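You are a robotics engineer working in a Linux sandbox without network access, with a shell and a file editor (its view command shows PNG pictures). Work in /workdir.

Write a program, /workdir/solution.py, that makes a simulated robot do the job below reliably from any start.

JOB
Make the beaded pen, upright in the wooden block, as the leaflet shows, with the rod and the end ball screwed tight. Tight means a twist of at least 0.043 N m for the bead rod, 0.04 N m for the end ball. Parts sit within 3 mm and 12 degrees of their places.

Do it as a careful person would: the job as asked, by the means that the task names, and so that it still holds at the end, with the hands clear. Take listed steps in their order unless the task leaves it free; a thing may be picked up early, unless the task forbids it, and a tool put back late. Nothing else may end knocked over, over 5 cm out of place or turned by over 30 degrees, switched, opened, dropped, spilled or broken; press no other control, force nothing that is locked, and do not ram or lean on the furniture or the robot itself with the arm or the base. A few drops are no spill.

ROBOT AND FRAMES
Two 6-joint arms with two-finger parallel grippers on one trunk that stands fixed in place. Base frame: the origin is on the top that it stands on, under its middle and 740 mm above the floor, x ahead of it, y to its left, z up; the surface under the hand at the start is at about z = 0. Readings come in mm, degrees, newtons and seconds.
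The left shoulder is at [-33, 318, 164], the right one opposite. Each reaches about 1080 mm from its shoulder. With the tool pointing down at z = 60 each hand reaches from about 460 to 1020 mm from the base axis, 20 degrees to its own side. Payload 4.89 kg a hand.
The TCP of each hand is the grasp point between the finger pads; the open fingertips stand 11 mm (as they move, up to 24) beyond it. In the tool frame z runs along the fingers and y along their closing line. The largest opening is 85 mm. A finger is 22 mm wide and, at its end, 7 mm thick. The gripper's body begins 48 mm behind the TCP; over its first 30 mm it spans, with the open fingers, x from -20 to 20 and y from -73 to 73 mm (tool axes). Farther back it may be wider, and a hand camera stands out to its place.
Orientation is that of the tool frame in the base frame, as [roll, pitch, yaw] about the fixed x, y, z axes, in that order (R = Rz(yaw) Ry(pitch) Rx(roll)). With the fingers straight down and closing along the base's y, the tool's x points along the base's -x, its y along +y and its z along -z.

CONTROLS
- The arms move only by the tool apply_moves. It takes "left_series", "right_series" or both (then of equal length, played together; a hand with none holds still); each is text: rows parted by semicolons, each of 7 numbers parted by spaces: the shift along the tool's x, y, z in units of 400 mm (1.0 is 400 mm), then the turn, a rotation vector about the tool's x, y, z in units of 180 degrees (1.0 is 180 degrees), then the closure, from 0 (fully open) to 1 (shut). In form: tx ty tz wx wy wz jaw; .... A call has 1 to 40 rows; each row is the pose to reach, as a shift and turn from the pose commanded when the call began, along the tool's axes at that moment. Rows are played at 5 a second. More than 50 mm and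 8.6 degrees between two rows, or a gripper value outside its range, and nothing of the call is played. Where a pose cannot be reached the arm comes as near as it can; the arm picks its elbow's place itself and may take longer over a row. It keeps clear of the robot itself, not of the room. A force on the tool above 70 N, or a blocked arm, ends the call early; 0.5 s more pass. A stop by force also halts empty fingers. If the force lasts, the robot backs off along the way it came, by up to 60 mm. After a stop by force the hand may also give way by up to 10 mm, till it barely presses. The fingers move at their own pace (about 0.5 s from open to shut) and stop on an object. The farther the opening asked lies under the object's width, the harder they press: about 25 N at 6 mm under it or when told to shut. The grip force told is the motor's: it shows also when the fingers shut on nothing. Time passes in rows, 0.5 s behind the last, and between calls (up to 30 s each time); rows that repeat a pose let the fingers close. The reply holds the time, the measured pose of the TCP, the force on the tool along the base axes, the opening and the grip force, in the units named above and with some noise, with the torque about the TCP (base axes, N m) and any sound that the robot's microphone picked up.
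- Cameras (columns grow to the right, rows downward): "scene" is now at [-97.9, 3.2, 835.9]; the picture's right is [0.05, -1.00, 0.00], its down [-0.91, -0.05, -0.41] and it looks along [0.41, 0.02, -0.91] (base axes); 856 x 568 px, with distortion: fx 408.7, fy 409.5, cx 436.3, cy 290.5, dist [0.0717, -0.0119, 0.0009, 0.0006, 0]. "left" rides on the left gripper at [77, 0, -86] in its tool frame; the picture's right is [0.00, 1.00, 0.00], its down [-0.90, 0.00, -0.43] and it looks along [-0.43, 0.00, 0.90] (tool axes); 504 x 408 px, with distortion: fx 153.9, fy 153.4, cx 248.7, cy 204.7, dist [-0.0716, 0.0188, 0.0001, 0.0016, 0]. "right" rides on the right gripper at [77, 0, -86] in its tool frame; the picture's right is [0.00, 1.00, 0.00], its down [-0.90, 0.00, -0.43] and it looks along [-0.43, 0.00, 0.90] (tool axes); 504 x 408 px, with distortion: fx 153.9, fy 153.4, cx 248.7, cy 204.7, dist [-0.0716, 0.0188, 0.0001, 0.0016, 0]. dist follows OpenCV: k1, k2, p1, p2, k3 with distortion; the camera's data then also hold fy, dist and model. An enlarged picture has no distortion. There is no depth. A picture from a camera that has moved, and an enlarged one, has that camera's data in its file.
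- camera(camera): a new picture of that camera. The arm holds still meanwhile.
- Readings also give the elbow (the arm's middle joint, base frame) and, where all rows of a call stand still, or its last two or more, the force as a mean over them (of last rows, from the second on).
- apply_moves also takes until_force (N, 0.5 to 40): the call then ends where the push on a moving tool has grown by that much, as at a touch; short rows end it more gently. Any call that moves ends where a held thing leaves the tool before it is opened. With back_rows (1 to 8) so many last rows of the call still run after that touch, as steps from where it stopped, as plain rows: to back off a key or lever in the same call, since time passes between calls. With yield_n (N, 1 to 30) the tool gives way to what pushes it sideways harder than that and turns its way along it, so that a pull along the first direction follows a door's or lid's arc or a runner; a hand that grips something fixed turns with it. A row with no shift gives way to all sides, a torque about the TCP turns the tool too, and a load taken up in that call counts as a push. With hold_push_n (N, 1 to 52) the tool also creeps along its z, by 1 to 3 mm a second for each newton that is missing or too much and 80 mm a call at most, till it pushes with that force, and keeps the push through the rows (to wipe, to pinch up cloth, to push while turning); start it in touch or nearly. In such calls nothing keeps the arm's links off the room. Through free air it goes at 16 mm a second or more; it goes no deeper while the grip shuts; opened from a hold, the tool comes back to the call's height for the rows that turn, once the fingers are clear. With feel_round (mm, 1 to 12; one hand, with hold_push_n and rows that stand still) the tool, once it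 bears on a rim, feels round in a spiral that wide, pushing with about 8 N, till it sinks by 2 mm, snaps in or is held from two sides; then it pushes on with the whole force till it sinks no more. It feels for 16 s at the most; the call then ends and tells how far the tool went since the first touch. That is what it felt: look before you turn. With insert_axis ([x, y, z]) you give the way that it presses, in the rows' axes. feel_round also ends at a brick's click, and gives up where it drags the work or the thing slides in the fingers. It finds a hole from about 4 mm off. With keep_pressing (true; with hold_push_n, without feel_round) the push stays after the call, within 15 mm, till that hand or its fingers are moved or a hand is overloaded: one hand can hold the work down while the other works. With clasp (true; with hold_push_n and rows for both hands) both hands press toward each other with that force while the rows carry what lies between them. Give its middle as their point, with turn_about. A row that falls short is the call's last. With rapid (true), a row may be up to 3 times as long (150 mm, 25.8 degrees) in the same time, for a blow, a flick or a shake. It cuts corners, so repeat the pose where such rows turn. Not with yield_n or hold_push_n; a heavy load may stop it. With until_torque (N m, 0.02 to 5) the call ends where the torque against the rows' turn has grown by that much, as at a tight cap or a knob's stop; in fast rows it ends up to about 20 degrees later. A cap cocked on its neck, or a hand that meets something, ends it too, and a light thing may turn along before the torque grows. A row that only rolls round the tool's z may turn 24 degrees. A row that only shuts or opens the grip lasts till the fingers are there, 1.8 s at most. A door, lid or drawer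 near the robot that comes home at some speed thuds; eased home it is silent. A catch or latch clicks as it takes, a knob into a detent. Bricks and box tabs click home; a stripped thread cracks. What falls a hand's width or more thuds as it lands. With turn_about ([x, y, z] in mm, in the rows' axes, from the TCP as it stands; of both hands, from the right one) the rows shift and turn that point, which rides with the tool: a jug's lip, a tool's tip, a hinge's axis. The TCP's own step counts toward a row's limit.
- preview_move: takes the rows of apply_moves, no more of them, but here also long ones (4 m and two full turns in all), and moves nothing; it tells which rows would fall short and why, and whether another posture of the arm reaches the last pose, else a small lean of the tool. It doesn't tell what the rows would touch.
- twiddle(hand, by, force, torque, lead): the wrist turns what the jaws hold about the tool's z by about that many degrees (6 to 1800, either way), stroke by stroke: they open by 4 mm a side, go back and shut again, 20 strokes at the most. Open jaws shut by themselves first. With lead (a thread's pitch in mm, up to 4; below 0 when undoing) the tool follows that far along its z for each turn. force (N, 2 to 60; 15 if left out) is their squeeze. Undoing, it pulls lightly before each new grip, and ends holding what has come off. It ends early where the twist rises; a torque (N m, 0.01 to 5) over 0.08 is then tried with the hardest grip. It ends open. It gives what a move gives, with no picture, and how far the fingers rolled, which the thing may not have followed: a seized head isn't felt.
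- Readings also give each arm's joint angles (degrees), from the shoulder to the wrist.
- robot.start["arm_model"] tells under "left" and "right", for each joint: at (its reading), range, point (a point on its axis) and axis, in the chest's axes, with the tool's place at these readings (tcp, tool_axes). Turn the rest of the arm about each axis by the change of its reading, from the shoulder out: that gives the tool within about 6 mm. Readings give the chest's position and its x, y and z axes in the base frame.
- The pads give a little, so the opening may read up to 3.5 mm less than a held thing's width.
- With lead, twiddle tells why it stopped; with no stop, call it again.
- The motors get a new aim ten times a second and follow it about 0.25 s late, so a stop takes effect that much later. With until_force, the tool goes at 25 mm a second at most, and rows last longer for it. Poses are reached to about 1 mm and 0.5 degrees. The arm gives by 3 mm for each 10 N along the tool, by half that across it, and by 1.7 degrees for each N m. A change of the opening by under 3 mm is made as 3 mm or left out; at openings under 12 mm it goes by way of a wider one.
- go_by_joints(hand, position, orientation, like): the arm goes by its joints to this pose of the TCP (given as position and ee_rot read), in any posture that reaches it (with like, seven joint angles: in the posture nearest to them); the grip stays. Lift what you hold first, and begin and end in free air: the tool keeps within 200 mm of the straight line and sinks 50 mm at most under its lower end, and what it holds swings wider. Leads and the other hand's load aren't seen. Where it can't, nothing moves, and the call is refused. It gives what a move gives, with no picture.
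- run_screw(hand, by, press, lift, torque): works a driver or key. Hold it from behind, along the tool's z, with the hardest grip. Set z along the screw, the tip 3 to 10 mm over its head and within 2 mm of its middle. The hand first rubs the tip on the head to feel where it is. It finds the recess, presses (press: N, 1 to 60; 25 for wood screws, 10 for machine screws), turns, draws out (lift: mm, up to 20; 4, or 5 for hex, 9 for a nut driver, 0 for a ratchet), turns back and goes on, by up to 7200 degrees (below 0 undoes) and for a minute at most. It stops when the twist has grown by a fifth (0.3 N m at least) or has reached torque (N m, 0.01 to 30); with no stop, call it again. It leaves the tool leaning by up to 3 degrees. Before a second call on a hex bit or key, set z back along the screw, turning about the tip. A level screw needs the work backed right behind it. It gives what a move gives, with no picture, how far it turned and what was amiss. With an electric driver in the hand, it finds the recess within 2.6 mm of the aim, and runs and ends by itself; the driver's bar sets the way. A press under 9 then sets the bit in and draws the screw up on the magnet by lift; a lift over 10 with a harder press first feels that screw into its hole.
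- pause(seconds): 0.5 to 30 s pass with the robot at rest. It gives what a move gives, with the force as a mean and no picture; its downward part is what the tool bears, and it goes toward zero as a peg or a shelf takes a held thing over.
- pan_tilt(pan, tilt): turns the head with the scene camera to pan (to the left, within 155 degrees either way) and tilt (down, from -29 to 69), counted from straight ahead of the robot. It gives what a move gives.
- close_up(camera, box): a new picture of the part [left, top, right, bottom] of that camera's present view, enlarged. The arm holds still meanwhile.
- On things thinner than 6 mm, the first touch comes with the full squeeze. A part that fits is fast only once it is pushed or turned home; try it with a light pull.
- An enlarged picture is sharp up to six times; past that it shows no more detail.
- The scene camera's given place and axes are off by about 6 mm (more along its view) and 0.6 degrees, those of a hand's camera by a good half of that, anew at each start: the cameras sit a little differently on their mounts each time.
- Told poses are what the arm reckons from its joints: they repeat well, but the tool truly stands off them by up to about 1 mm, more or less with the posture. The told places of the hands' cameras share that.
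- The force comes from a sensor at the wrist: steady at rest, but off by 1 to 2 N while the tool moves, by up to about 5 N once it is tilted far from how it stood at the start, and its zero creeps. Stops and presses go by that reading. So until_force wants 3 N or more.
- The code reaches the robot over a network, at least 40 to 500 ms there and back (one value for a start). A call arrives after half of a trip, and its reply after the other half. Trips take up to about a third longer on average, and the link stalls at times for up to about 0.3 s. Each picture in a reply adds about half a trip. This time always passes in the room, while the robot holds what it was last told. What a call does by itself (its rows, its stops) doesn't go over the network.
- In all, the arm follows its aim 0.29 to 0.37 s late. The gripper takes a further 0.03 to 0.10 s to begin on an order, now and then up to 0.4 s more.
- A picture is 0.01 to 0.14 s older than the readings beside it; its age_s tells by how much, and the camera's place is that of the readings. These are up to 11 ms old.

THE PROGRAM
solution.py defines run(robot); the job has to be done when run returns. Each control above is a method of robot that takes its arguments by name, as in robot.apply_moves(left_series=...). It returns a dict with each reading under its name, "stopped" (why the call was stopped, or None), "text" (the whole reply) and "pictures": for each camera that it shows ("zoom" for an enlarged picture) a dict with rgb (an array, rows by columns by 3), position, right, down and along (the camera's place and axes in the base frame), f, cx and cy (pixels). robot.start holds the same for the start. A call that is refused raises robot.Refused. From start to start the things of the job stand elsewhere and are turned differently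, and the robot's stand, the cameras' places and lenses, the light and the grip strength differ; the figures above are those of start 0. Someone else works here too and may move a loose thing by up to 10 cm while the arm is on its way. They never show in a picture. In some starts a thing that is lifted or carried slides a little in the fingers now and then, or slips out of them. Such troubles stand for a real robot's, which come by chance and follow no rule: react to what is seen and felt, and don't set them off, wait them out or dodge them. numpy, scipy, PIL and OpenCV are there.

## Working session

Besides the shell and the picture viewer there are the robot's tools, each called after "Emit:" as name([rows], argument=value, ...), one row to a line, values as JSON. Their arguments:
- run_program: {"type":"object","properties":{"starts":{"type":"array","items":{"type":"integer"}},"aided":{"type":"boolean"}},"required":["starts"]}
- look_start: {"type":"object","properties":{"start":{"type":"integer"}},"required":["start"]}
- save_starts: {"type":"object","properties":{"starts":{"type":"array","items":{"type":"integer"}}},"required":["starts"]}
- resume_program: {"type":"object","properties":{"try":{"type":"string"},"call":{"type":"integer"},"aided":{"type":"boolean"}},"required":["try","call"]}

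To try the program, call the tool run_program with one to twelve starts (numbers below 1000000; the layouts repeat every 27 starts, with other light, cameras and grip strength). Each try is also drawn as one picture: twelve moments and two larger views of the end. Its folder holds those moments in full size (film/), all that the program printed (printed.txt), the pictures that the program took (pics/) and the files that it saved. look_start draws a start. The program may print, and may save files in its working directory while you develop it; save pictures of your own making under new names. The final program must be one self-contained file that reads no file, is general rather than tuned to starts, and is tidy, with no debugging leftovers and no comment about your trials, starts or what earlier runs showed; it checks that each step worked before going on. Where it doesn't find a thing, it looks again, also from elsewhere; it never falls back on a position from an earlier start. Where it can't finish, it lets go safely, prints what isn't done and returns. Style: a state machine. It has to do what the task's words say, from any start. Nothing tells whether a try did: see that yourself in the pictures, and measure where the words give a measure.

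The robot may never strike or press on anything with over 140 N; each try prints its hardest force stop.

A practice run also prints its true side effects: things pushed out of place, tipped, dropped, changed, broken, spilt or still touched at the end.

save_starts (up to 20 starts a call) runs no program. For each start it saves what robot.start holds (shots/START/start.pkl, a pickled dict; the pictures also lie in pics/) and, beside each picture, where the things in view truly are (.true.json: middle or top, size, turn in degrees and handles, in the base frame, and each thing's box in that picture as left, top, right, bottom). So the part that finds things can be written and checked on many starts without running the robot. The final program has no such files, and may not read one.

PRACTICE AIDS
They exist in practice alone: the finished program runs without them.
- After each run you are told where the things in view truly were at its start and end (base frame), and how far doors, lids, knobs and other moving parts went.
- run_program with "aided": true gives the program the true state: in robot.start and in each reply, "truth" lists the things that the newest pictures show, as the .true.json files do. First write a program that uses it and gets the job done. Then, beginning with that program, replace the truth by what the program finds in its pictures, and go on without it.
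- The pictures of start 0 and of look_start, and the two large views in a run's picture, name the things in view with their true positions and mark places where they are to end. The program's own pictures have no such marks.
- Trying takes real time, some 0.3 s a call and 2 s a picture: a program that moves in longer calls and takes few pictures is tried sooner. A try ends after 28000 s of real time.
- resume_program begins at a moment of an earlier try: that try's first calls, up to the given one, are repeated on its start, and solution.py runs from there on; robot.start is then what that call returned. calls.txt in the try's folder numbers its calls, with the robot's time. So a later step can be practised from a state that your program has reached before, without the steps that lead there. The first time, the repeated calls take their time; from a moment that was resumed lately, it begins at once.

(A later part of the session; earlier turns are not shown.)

```bash
cd /workdir && cat dev/x2.py dev/rec.py dev/build.py dev/ev.sh dev/sv.py dev/lv.py
```

```text
OFFS=[(0,0),(.7,0),(-.7,0),(0,.7),(0,-.7),(1.4,0),(-1.4,0),(0,1.4),(0,-1.4),(2.2,0),(0,2.2)]
def sweep(job,shape,mouth,hover,near,lowest,press=False,offs=OFFS):
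    hand,load=job.hand,job.load
    for o in offs:
        first,_=job.choose_grip(at_height(job.pen,lowest),load.lead[2],(load.lean,),swing=80,pen=False)
        place=job.hand_place(at_height(job.pen,hover)-(10*heading(first) if load.part.drop else 0),first)
        if o is offs[0]: job.travel(place,first,load.lean); job.lower(place)
        else: hand.go(place,first)
        target=job.pinpoint(shape,mouth,'x',-80); load.gauge(hand); yaw=hand.yaw
        over=job.hand_place(at_height(target,0)+o[0]*heading(yaw)+o[1]*heading(yaw+90),yaw)
        hand.go(over+hover*UP,yaw,load.lean,rest=2); f0=hand.reading('contact_force')
        t=hand.feel(over+near*UP,step=5) or hand.feel(over+lowest*UP,3,step=.7)
        z=hand.place-over; f=hand.reading('contact_force')-f0; extra=''
        if press:
            hand.press(5,2.5); extra=('pressed',hand.place-over,hand.reading('contact_force')-f0,hand.readings['text'][:0],hand.readings['stopped'])
        hand.look()
        log('SWEEP',load.part.name,o,t,z,f,[(a[0],a[3]) for a in truth(job,load.part.name,'rod') if a[1][2]>70],*extra)
        hand.go(at_height(hand.aim,over[2]+hover),step=5)
def until(job,state,stop):
    while state.__name__!=stop:
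        log('==',state.__name__,job.readings['time']); state=state()
    return state
def run(robot):
    x=[t for t in robot.start['truth'] if 'block' in t['name']][0]['centre'][0]
    mode={166:'rod',281:'rod',227:'bead',265:'bead',232:'ball',156:'ball',282:'tilt',194:'tilt'}[round(x)]
    job=Job(robot); Job.tighten_rod=lambda s:(s.rise(s.hand),s.release_barrel(),s.next_part())[2]
    state=until(job,job.start,'set_rod')
    if mode=='rod':
        sweep(job,barrel_top,BARREL_TOP,124,114,95); until(job,state,'screw_rod'); return
    state=until(job,until(job,state,'screw_rod'),'locate')
    if mode=='bead':
        for k in range(2):
            state=until(job,state,'thread_bead'); on=ROD_TOP+job.part.height/2
            sweep(job,rod_tip(60),ROD_TOP,on+17,on+3,on-job.part.height-2,offs=OFFS[:1]+OFFS[5:]+[(-2.2,0),(0,-2.2)]); state=until(job,state,'locate')
        return
    job.step=10
    if mode=='tilt':
        cg=Job.choose_grip; Job.choose_grip=lambda s,p,r,l,**k:cg(s,p,r,(10,),**k)
        state=until(job,state,'set_ball'); Job.choose_grip=cg; job.load.axis=np.array([0,0,-1.])
    else: state=until(job,state,'set_ball')
    job.hold_barrel(); job.use(job.right)
    sweep(job,rod_tip(60),ROD_TOP,196,181,170.5)
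    sweep(job,rod_tip(60),ROD_TOP,196,181,170.5,True,[(0,0),(1.4,0),(-1.4,0),(0,2.2),(2.2,0)])
# ---- dev recorder
import pickle, sys as _sys
np.set_printoptions(precision=2,suppress=True,linewidth=200)
_INHAND=[]; _SEEN={}; _REC=[]; _TAG=['']; _LOG=open('log.txt','w'); _JOB=[]; _CALLS=[0]
_V0=View.__init__
def _vinit(self,picture,hand):
    _V0(self,picture,hand)
    names=[]; f=_sys._getframe(2)
    while f and len(names)<4: names.append(f.f_code.co_name); f=f.f_back
    pic=dict(picture); pic['rgb']=cv2.imencode('.png',picture['rgb'])[1]
    self.idx=len(_REC); j=_JOB[0] if _JOB else None
    _REC.append(dict(pic=pic,hand=hand.name,place=hand.place,axes=hand.axes,shift=hand.camera_shift,turn=hand.camera_turn,white=hand.white,w=hand.opening,tag=_TAG[0],who=names,step=j and j.step,held=j and j.load and j.load.point,axis=j and j.load and j.load.axis,pen=j and j.pen,time=hand.readings.get('time'),finds=[]))
View.__init__=_vinit
View.__repr__=lambda s:'#%d'%s.idx
_F0=View.find
def _find(self,shape,guess,radius,sideways=None):
    r=_F0(self,shape,guess,radius,sideways); _REC[self.idx]['finds'].append((np.array(guess),radius,r[0],r[1],shape(r[0],self.eye))); return r
View.find=_find
def _fmt(a):
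    if isinstance(a,(float,np.floating)): return '%.3g'%a if abs(a)<1 else '%.1f'%a
    return str(a)
def log(*a): _LOG.write('[%d] '%_CALLS[0]+' '.join(_fmt(x) for x in a)+'\n'); _LOG.flush()
def truth(job,*keys):
    job=_JOB[0]
    return [(t['name'][:8],t['centre'],t['yaw'],t['tilt']) for t in job.readings.get('truth') or [] if any(k in t['name'] for k in keys)]
_J0=Job.__init__
def _jinit(self,robot): _JOB.append(self); _J0(self,robot)
Job.__init__=_jinit
class _Spy:
    def __init__(s,r):
        for t in r.start.get('truth') or []: _SEEN.setdefault(t['name'],[]).append(np.array(t['centre']))
        s._r=r; s.start=dict(r.start); s.Refused=r.Refused
        if 'RESUME' in globals(): s.start['pictures']={h:dict(l,rgb=np.zeros((408,504,3))) for h,l in LENS.items()}
    def __getattr__(s,n):
        f=getattr(s._r,n)
        def g(**k):
            _CALLS[0]+=1; r=f(**k)
            for t in r.get('truth') or []:
                key=t['name']; c=np.array(t['centre']); L=_SEEN.setdefault(key,[])
                if key!='mica tub' and len(L) and min(np.linalg.norm(c[:2]-o[:2]) for o in L)>8 and c[2]<60 and not(_JOB[0].step and np.linalg.norm(c[:2]-_JOB[0].pen[:2])<8 and 'block' not in key) and min(np.linalg.norm(c[:2]-np.array(r.get(h+'_position',[9e3]*3))[:2]) for h in('left','right'))>25: log('  MOVED',key,L[-1],c,t['yaw'],t['tilt']); L.append(c)
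                elif not len(L): L.append(c)
            j=_JOB[0]
            if j.load is None: _INHAND.clear()
            elif r.get('truth') and j.carrier.name+'_position' in r:
                c=[t for t in r['truth'] if j.part.name in t['name']]; P=np.array(r[j.carrier.name+'_position'])
                if c:
                    t=min(c,key=lambda t:np.linalg.norm(t['centre']-P)); A=Rotation.from_euler('xyz',r[j.carrier.name+'_ee_rot'],degrees=True).as_matrix()
                    q=np.array([*(A.T@(t['centre']-P)),t['tilt']])
                    if np.linalg.norm(q[:3])<80:
                        if not _INHAND: _INHAND.append(q)
                        elif (np.abs(q-_INHAND[-1])/[1,1,1,1.6]).max()>1.9 and r[j.carrier.name+'_opening']<j.part.width+3: log('  SLID',j.part.name,_INHAND[-1],q,'at',P); _INHAND.append(q)
            if r.get('stopped'): log('  STOP',n,r['stopped'][:90],r[_JOB[0].hand.name+'_position'],r[_JOB[0].hand.name+'_contact_force'])
            if n=='apply_moves':
                if 'as far as' in r['text']: log('  SHORT',r['text'][r['text'].index('as far as'):][:160].split('\n')[0])
                for l in r['text'].split('\n'):
                    if 'sound' in l or 'heard' in l or 'microphone' in l: log('  SOUND',l[:160])
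            return r
        return g
_run=run
def run(robot):
    try: _run(_Spy(robot))
    finally: pickle.dump(_REC,open('views.pkl','wb'))
# build.py [extra.py ...] -> dev solution.py
import sys,glob
src=''.join(open(f).read() for f in sorted(glob.glob('/workdir/src/*.py')))
open('/workdir/solution.py','w').write(src+''.join('\n'+open(f).read() for f in sys.argv[1:])+'\n'+open('/workdir/dev/rec.py').read())
# ev.sh N [tail]: events of the runs numbered N
for d in /workdir/runs/$1_*; do echo "## $(basename $d) $(tail -1 $d/calls.txt)"; grep 'STOP\|MOVED\|SHORT\|SOUND\|SLID\|LOST\|TROUBLE\|NOTE' $d/log.txt | sed 's/apply_moves stopped in//;s/the force on the tool changed by as much as was asked; the/touch/' | grep -v "touch\|it sank\|torque grew" | cut -c1-200; [ -n "$2" ] && tail -$2 $d/log.txt | cut -c1-230; done; true
# sv.py run idx... : montage of recorded views with fitted outlines
exec(open('/workdir/dev/lv.py').read())
run=sys.argv[1]; R=pickle.load(open(f'/workdir/runs/{run}/views.pkl','rb'))
idx=[]; opts=[a for a in sys.argv[2:] if a[0].isalpha()]
for a in sys.argv[2:]:
    if a[0].isalpha(): continue
    if ':' in a: x,y=a.split(':'); idx+=list(range(int(x),min(int(y or 9999),len(R))))
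    else: idx.append(int(a)%len(R))
ims=[]
for i in idx:
    v=mk(R[i]); im=img(v)
    if 'crop' in opts:
        ims.append(cv2.resize(im[104:304,152:352],(400,400),interpolation=cv2.INTER_CUBIC))
        if 'raw' not in opts:
            for f in R[i]['finds']: draw(ims[-1],v,f[4],k=2,o=(304,208))
        continue
    if 'raw' not in opts:
        for f in R[i]['finds']: draw(im,v,f[4])
    ims.append(im)
n=len(ims); cols=min(n,3 if n in(5,6,9) else 4 if n<=12 else 5)
sz=(400,400) if 'crop' in opts else (504,408) if cols<=3 else (420,340)
if cols==5: sz=(sz[0]*4//5,sz[1]*4//5)
mont(ims,cols,'/workdir/tmp/a.png',sz,['%d %s'%(i,[w for w in R[i]['who'] if w not in('sight','g','run')][0]) for i in idx])
# load recorded views
import sys,pickle,types,numpy as np,cv2,glob
_src=''.join(open(f).read() for f in sorted(glob.glob('/workdir/src/*.py')))
exec(compile(_src,'src','exec'),globals())
def mk(r,corr=True):
    pic=dict(r['pic']); pic['rgb']=cv2.imdecode(pic['rgb'],1)
    h=types.SimpleNamespace(place=r['place'],axes=r['axes'],camera_shift=r['shift'] if corr else np.zeros(3),camera_turn=r['turn'] if corr else np.eye(3),name=r['hand'],opening=r['w'])
    v=View(pic,h); v.r=r; v.tag=r['tag']; v.hand=r['hand']; return v
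def load(run): return [mk(r) for r in pickle.load(open(f'/workdir/runs/{run}/views.pkl','rb'))]
def img(v): return np.ascontiguousarray(v.rgb.astype(np.uint8)[...,::-1])
def draw(im,v,curves,col=(0,255,0),r=1,k=1,o=(0,0)):
    for w,c in curves:
        for p in v.pixels(c): cv2.circle(im,(int(round(((p[0]+.5)*k-.5-o[0])*16)),int(round(((p[1]+.5)*k-.5-o[1])*16))),r*12,col if w>0 else (0,0,255),-1,cv2.LINE_AA,4)
def mont(ims,cols,out,size=(420,340),labels=None):
    o=[]
    for k,i in enumerate(ims):
        i=cv2.resize(i,size,interpolation=cv2.INTER_AREA if i.shape[1]>size[0] else cv2.INTER_CUBIC)
        if labels: cv2.putText(i,str(labels[k]),(4,14),0,.45,(0,255,255),1)
        o.append(i)
    while len(o)%cols:o.append(np.zeros_like(o[0]))
    cv2.imwrite(out,np.vstack([np.hstack(o[i:i+cols]) for i in range(0,len(o),cols)]))
np.set_printoptions(precision=2,suppress=True,linewidth=160)

def crop(v,p,outl=(),half=80,k=2.5,dy=0):
    c=v.pixels(p).astype(int)+[0,dy]; im=np.pad(img(v),((600,600),(600,600),(0,0)))[c[1]+600-half:c[1]+600+half,c[0]+600-half:c[0]+600+half]
    im=cv2.resize(im,None,fx=k,fy=k,interpolation=cv2.INTER_CUBIC); draw(im,v,outl,k=k,o=(c-half)*k); return im
```

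```bash
cd /workdir && grep -H 'SLID\|LOST\|left the tool' runs/03[2-4]_*/log.txt | sed 's/runs.//;s/.log.txt//' | cut -c1-175 | awk -F: '{c[$1]++; if(c[$1]<=7) print}'
```

```text
032_start0:[492]   SLID end ball [-0.78  0.34 18.7   3.  ] [-0.73  0.33 18.    7.  ] at [ 220.6 -110.8  660. ]
032_start0:[739]   STOP apply_moves stopped in row 3 (right hand): the held thing left the tool; the commanded pose is now the [228.0, -26.1, 235.4] [0.0, -0.6, -0.2]
032_start13:[608]   SLID end ball [-1.2  -0.15 18.7   6.  ] [-0.75  0.49 18.4  10.  ] at [156.5 -38.7 234.4]
032_start13:[863]   STOP apply_moves stopped in row 3 (right hand): the held thing left the tool; the commanded pose is now the [153.5, -47.2, 234.4] [0.5, -0.8, -1.3]
032_start16:[86]   STOP apply_moves stopped in row 6 (right hand): the held thing left the tool; the commanded pose is now the [209.5, 125.1, 142.8] [-0.2, 0.5, 0.1]
032_start16:[87] LOST cartridge [('brass in', [209.0, 123.0, 57.0], -118.0, 2)]
032_start2:[116]   SLID bead rod [-0.02  0.27 28.3   0.  ] [-0.48  0.07 30.2   0.  ] at [ 175.  -166.5  234.2]
032_start2:[123]   SLID bead rod [-0.48  0.07 30.2   0.  ] [ 0.21  0.6  31.35  4.  ] at [ 171.2 -176.4  179.3]
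032_start2:[153]   SLID bead rod [ 0.21  0.6  31.35  4.  ] [-0.59  0.45 33.51  4.  ] at [ 174.6 -166.8  179.4]
032_start2:[188]   SLID bead rod [-0.59  0.45 33.51  4.  ] [-0.02  0.06 33.9   0.  ] at [290.1 -76.  379.9]
032_start2:[191]   SLID bead rod [-0.02  0.06 33.9   0.  ] [-0.42 -0.   32.84  5.  ] at [ 175.2 -167.   234.7]
032_start2:[263]   SLID bead rod [-0.42 -0.   32.84  5.  ] [-0.02  0.06 34.1   0.  ] at [290.1 -76.  380.1]
032_start2:[266]   SLID bead rod [-0.02  0.06 34.1   0.  ] [-0.63 -0.03 34.76  5.  ] at [ 175.1 -167.3  234.6]
032_start5:[70]   SLID barrel [ 0.61  1.43 34.9   0.  ] [ 1.14  0.74 32.68  1.  ] at [251.2 -99.8  78.7]
032_start5:[304] LOST pink bead [('pink bea', [251.0, -100.0, 247.0], -139.0, 2), ('pink bea', [322.0, -323.0, 31.0], -97.0, 0)]
034_start0:[325]   SLID end ball [ 0.5   0.07 18.8   0.  ] [ 0.93 -0.26 18.7   5.  ] at [231.8 -25.1 214.7]
034_start0:[356]   SLID end ball [ 0.93 -0.26 18.7   5.  ] [ 0.76  0.14 18.2   1.  ] at [232.8 -27.  193.2]
034_start0:[363]   SLID end ball [ 0.76  0.14 18.2   1.  ] [ 0.35 -0.45 18.6  23.  ] at [232.3 -25.4 213.6]
034_start13:[264]   SLID end ball [-0.29 -0.26 18.7   0.  ] [-0.13 -0.18 17.8   9.  ] at [155.8 -39.9 200.8]
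034_start3:[208]   SLID end ball [-0.21  0.04 20.07  1.  ] [ 0.01  0.63 19.6  10.  ] at [300.2  -0.6 299.6]
034_start3:[233]   SLID end ball [ 0.01  0.63 19.6  10.  ] [ 0.88 -0.08 19.2   6.  ] at [280.9  22.2 194.2]
034_start4:[128]   SLID bead rod [ 0.14  0.12 28.4   0.  ] [ 0.52  0.28 27.7   4.  ] at [281.4  27.5 180.7]
034_start7:[63]   SLID barrel [ 0.8  -0.61 35.1   0.  ] [ 0.59 -0.25 33.    0.  ] at [275.4  54.4 130. ]
034_start9:[127]   SLID bead rod [-0.37 -0.54 28.8   0.  ] [ 1.24 -0.25 28.41  4.  ] at [165.7 -92.6 181.4]
```

```bash
cd /workdir && tail -8 runs/034_start1/log.txt | cut -c1-220; echo; tail -6 runs/034_start7/log.txt | cut -c1-220; cat dev/x1.py
```

```text
[148] home True [ 0.23  0.59 99.9 ] 95.0 [-0.6  0.4  1.3]
[148] == leave 259.2
[149] == check 260.5
[152] check bead rod [193.97  29.91 174.25] [0.21 0.07 0.  ] 0.704 #43 [('wooden p', [194.0, 30.0, 23.0], -80.0, 0), ('bead rod', [194.0, 30.0, 126.0], -162.0, 0)]
[152] == screw_rod 263.6
[159] hold 245 [-52, -48, -44, -29, -15, 3, 20, 38, 40, 38, -1000, -1000, -1000, -1000, -1000, -1000]
[164] sight barrel [194.46  31.14  46.  ] [0.69 1.3  0.  ] 0.765 #44
[165]   STOP apply_moves stopped in row 5 (left hand): the force on the tool changed by as much as was asked; the c [210.3, 66.5, 74.4] [-2.4, -0.4, 0.5]

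[274] gauge [ 0.43 -0.04 18.98] [ 0.43 -0.04 18.98] 0.025 [('pink bea', [264.0, 54.0, 195.0], -118.0, 1), ('pink bea', [330.0, -193.0, 31.0], -82.0, 0)]
[277]   STOP apply_moves stopped in row 11 (left hand): the force on the tool changed by as much as was asked; the  [264.0, 54.0, 194.9] [-0.2, 0.2, 0.6]
[278] SWEEP pink bead (2.2, 0) True [ -0.19   0.02 175.92] [-0.4  0.1  0.9] [('pink bea', 1), ('bead rod', 0)]
[280] grip 177.7 0.025 30.0
[284] pinpoint x [264.28  52.24 172.08] [ 0.34 -0.68  0.08] 0.724 [#78, #79]
[285]    line [ 0.46 -0.03 18.98] [ 0.43 -0.04 18.98] 0.299 #80
def inhand(job, tag, pic=True):
    h=job.hand
    if pic:
        r=job.robot.camera(camera=h.name); job.readings.update({k:v for k,v in r.items() if k=='truth'})
    c=[t for t in job.readings.get('truth') or [] if job.part.name in t['name']]
    if not c: log('   in',tag,h.opening,'not seen'); return
    t=min(c,key=lambda t:np.linalg.norm(t['centre']-h.place))
    log('   in',tag,job.part.name,'t',job.readings['time'],'w',h.opening,h.axes.T@(t['centre']-h.place),'tilt',t['tilt'],'yaw',t['yaw'],'at',t['centre'])
def cycle(job, wait=0, part=None):
    part=part or job.part; hand=job.hand; point=job.source
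    yaw, lean = job.choose_grip(point, part.reach, (0, -10, -20) if part in BEADS else (0,))
    along = attitude(yaw, lean)[:, 2]
    hand.jaw = 1 - 30 / FULL_OPENING
    job.travel(point - 42 * along, yaw, lean)
    for radius, reach in ((10, 42), (3, part.reach + abs(lean) / 10)):
        view = hand.zoom(point)
        point, match = recognise(view, hand.white, part, point, radius)
        if match<.38: raise Trouble('gone')
        job.lower(point - reach * along)
    job.grip(part); home=hand.aim.copy(); inhand(job,'grip')
    try:
        hand.go(hand.aim + 40 * UP, step=8); inhand(job,'lift')
        hand.go(at_height(hand.aim,TRAVEL)); inhand(job,'up',False)
        hand.go(at_height(job.pen,TRAVEL),yaw+40); inhand(job,'over')
        for _ in range(wait):
            job.readings.update(job.robot.pause(seconds=20)); inhand(job,'wait')
        if wait:
            for l in (10,-10):
                hand.go(lean=l); inhand(job,'lean%d'%l)
            hand.go(lean=0)
        hand.go(at_height(home,TRAVEL),yaw); inhand(job,'back',False)
        if abs(hand.opening-part.width)>2: raise Trouble('lost')
        hand.go(home+12*UP); hand.feel(home,3); hand.set_fingers(30); inhand(job,'set')
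    except Trouble as t:
        log('TROUBLE',t); inhand(job,'after'); hand.go(at_height(hand.aim,max(hand.aim[2],100))); inhand(job,'after2')
        hand.go(at_height(job.pen,90)+[0,0,0]) if 0 else None
        hand.set_fingers(30); inhand(job,'opened'); job.robot.camera(camera='scene')
def run(robot):
    job=Job(robot); job.start(); job.calibrate_camera(job.left)
    job.look_round('beads'); job.take_stock(); stock=list(job.stock)
    for k in range(10):
        _,bead,point=stock[k%len(stock)]
        job.step=LEAFLET.index(bead); job.source=point; log('== pick',k,bead.name)
        try: cycle(job)
        except Trouble as t: log('TROUBLE',t)
    job.calibrate_camera(job.right); job.step=10
    for reach in (18,14):
        job.look_round('parts'); job.source=on_board(job.layout['parts'],BALL.seat,BALL.mark); log('== ball',reach)
        try: cycle(job,2,BALL._replace(reach=reach))
        except Trouble as t: log('TROUBLE',t)
```

```bash
cd /workdir && for d in runs/033_*; do echo "## $d $(grep -c '== ' $d/log.txt)"; grep -B4 -A3 'TROUBLE' $d/log.txt | grep -v 'tint\|grip ' | cut -c1-170 | head -12; done; grep -n -A14 '== pick' runs/032_start5/log.txt | sed -n '/^[0-9]*.\[2[7-9][0-9]\]/p' | cut -c1-200 | tail -16; grep -B8 -A6 LOST runs/032_start5/log.txt | cut -c1-200
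```

```text
## runs/033_start0 12
## runs/033_start1 12
## runs/033_start13 12
## runs/033_start16 0
## runs/033_start19 12
## runs/033_start2 12
## runs/033_start3 12
## runs/033_start4 12
## runs/033_start5 12
## runs/033_start6 12
## runs/033_start7 12
## runs/033_start8 12
[216]    in lift yellow bead t 374.0 w 13.6 [ 0.67  0.74 18.2 ] tilt 3 yaw -105.0 at [354.0, -225.0, 72.0]
[217]    in up yellow bead t 376.3 w 9.4 [ -1.4    1.6  -21.59] tilt 24 yaw -96.0 at [356.0, -225.0, 256.0]
[219]    in over yellow bead t 378.4 w 9.4 [ -1.61   1.2  -21.61] tilt 24 yaw -56.0 at [234.0, -79.0, 256.0]
[220]    in back yellow bead t 380.8 w 9.4 [ -0.98   0.78 -22.4 ] tilt 24 yaw -97.0 at [356.0, -225.0, 257.0]
[220] TROUBLE lost
[221]    in after yellow bead t 380.8 w 9.4 [ -0.98   0.78 -22.4 ] tilt 24 yaw -96.0 at [356.0, -225.0, 257.0]
[223]    in after2 yellow bead t 382.5 w 9.4 [ -1.04   0.86 -22.2 ] tilt 24 yaw -96.0 at [356.0, -225.0, 257.0]
[224]   MOVED yellow bead [ 355. -225.   32.] [ 274. -192.   24.] 135.0 0
196:[287] == pick 573.8
197-[288] grip 114.3 0 29.7
198-[290]    tint pink bead 0.803 330.1 0.366 1.8
199-[290] pick pink bead [ 334.17 -220.21   31.  ] [-0.42 -0.21  0.  ] 0.803 #56
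200-[292]    tint pink bead 0.698 341.2 0.48 0.886
201-[292] pick pink bead [ 334.55 -220.16   31.  ] [0.38 0.05 0.  ] 0.698 #57
202-[294] gripped 12.1 26.7 [0.5 0.4 3.7]
203-[295] == thread_bead 599.1
204-[296] grip 164.2 0 30.0
[292] pick pink bead [ 334.55 -220.16   31.  ] [0.38 0.05 0.  ] 0.698 #57
[294] gripped 12.1 26.7 [0.5 0.4 3.7]
[295] == thread_bead 599.1
[296] grip 164.2 0 30.0
[302] pinpoint rod's tip [251.47 -99.21 171.97] [ 0.28  0.03 -0.03] 0.641 [#58, #59]
[303]    tips [0.19 0.17 0.18 0.14 0.17 0.12 0.14] #60
[303] TROUBLE the pink bead does not show in the fingers
[303] == recover 610.4
[304] LOST pink bead [('pink bea', [251.0, -100.0, 247.0], -139.0, 2), ('pink bea', [322.0, -323.0, 31.0], -97.0, 0)]
[308] board 0.319 [  57. -423.] 142.5 0.00318
[308] board 0.504 [267. 105.] 77.5 -0.384
[308] board 0.687 [ 327. -273.] 82.5 -0.0107
[308] layout {'block': (array([252., -99.,   0.]), 65.0), 'parts': (array([267., 105.,   0.]), np.float64(257.5)), 'beads': (array([ 327., -273.,    0.]), np.float64(262.5))}
[308] [('pink bea', [250.0, -102.0, 173.0], -134.0, 40), ('pink bea', [322.0, -323.0, 31.0], -97.0, 0)]
[308] == locate 620.1
```

```bash
cd /workdir && python3 dev/sv.py 034_start7 74 77 80 -1 && cat runs/034_start7/calls.txt | tail -3 | cut -c1-200
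```

```text
283 540.5 s apply_moves
284 540.7 s close_up
285 541.2 s close_up
```

View /workdir/tmp/a.png

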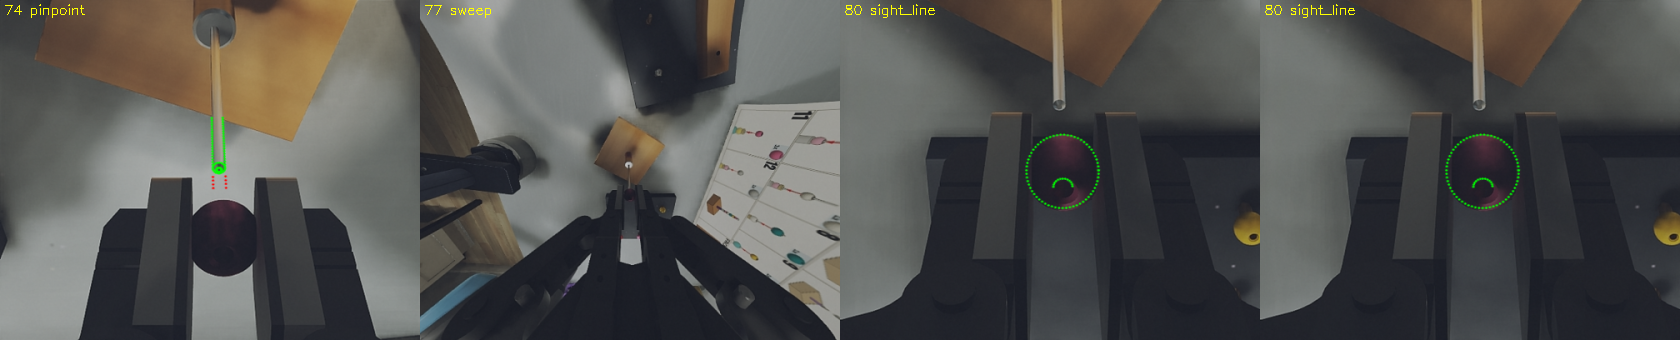

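```bash
cd /workdir && ls shots | tr '\n' ' '; ls shots/3 shots/3/pics; python3 - <<'E'
import cv2,numpy as np,glob
ims=[cv2.imread(glob.glob(f'shots/{s}/pics/*scene.png')[0]) for s in (1,5,8,13)]
cv2.imwrite('tmp/a.png',np.vstack([np.hstack(ims[:2]),np.hstack(ims[2:])]))
E
grep -h '\] check' runs/03[24]_*/log.txt | awk '{print $3,$4,$0}' | sed 's/\[[^]]*\]//g' | awk '{n=$1" "$2; for(i=3;i<=NF;i++) if($i ~ /^#/){v[n]=v[n]" "$(i-1);break}} END{for(k in v) print k":"v[k]}'
```

```text
0 1 10 11 12 13 14 15 16 17 18 19 2 3 4 5 6 7 8 9 shots/3:
pics
start.pkl

shots/3/pics:
000_left.json
000_left.png
000_left.true.json
000_right.json
000_right.png
000_right.true.json
000_scene.json
000_scene.png
000_scene.true.json
gold spacer: 0.549 0.591 0.637 0.635 0.647 0.724 0.58
bead rod: 0.635 0.762 0.721 0.519 0.651 0.0538 0.651 0.704 0.749 0.612 0.547 0.685
end ball: 0.249 0.217 0.657
white bead: 0.724 0.593 0.599
pink bead: 0.612 0.686 0.615 0.669 0.631 0.714 0.661
yellow bead: 0.684 0.679 0.759
teal bead: 0.674 0.648 0.659
barrel check: 0.705 0.616 0.713 0.581 0.568 0.609 0.711 0.656 0.602 0.659 0.677 0.724 0.599 0.626
cartridge check: 0.624 0.542 0.655 0.521 0.514 0.558 0.62 0.568 0.529 0.629 0.68 0.665 0.567 0.585
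```

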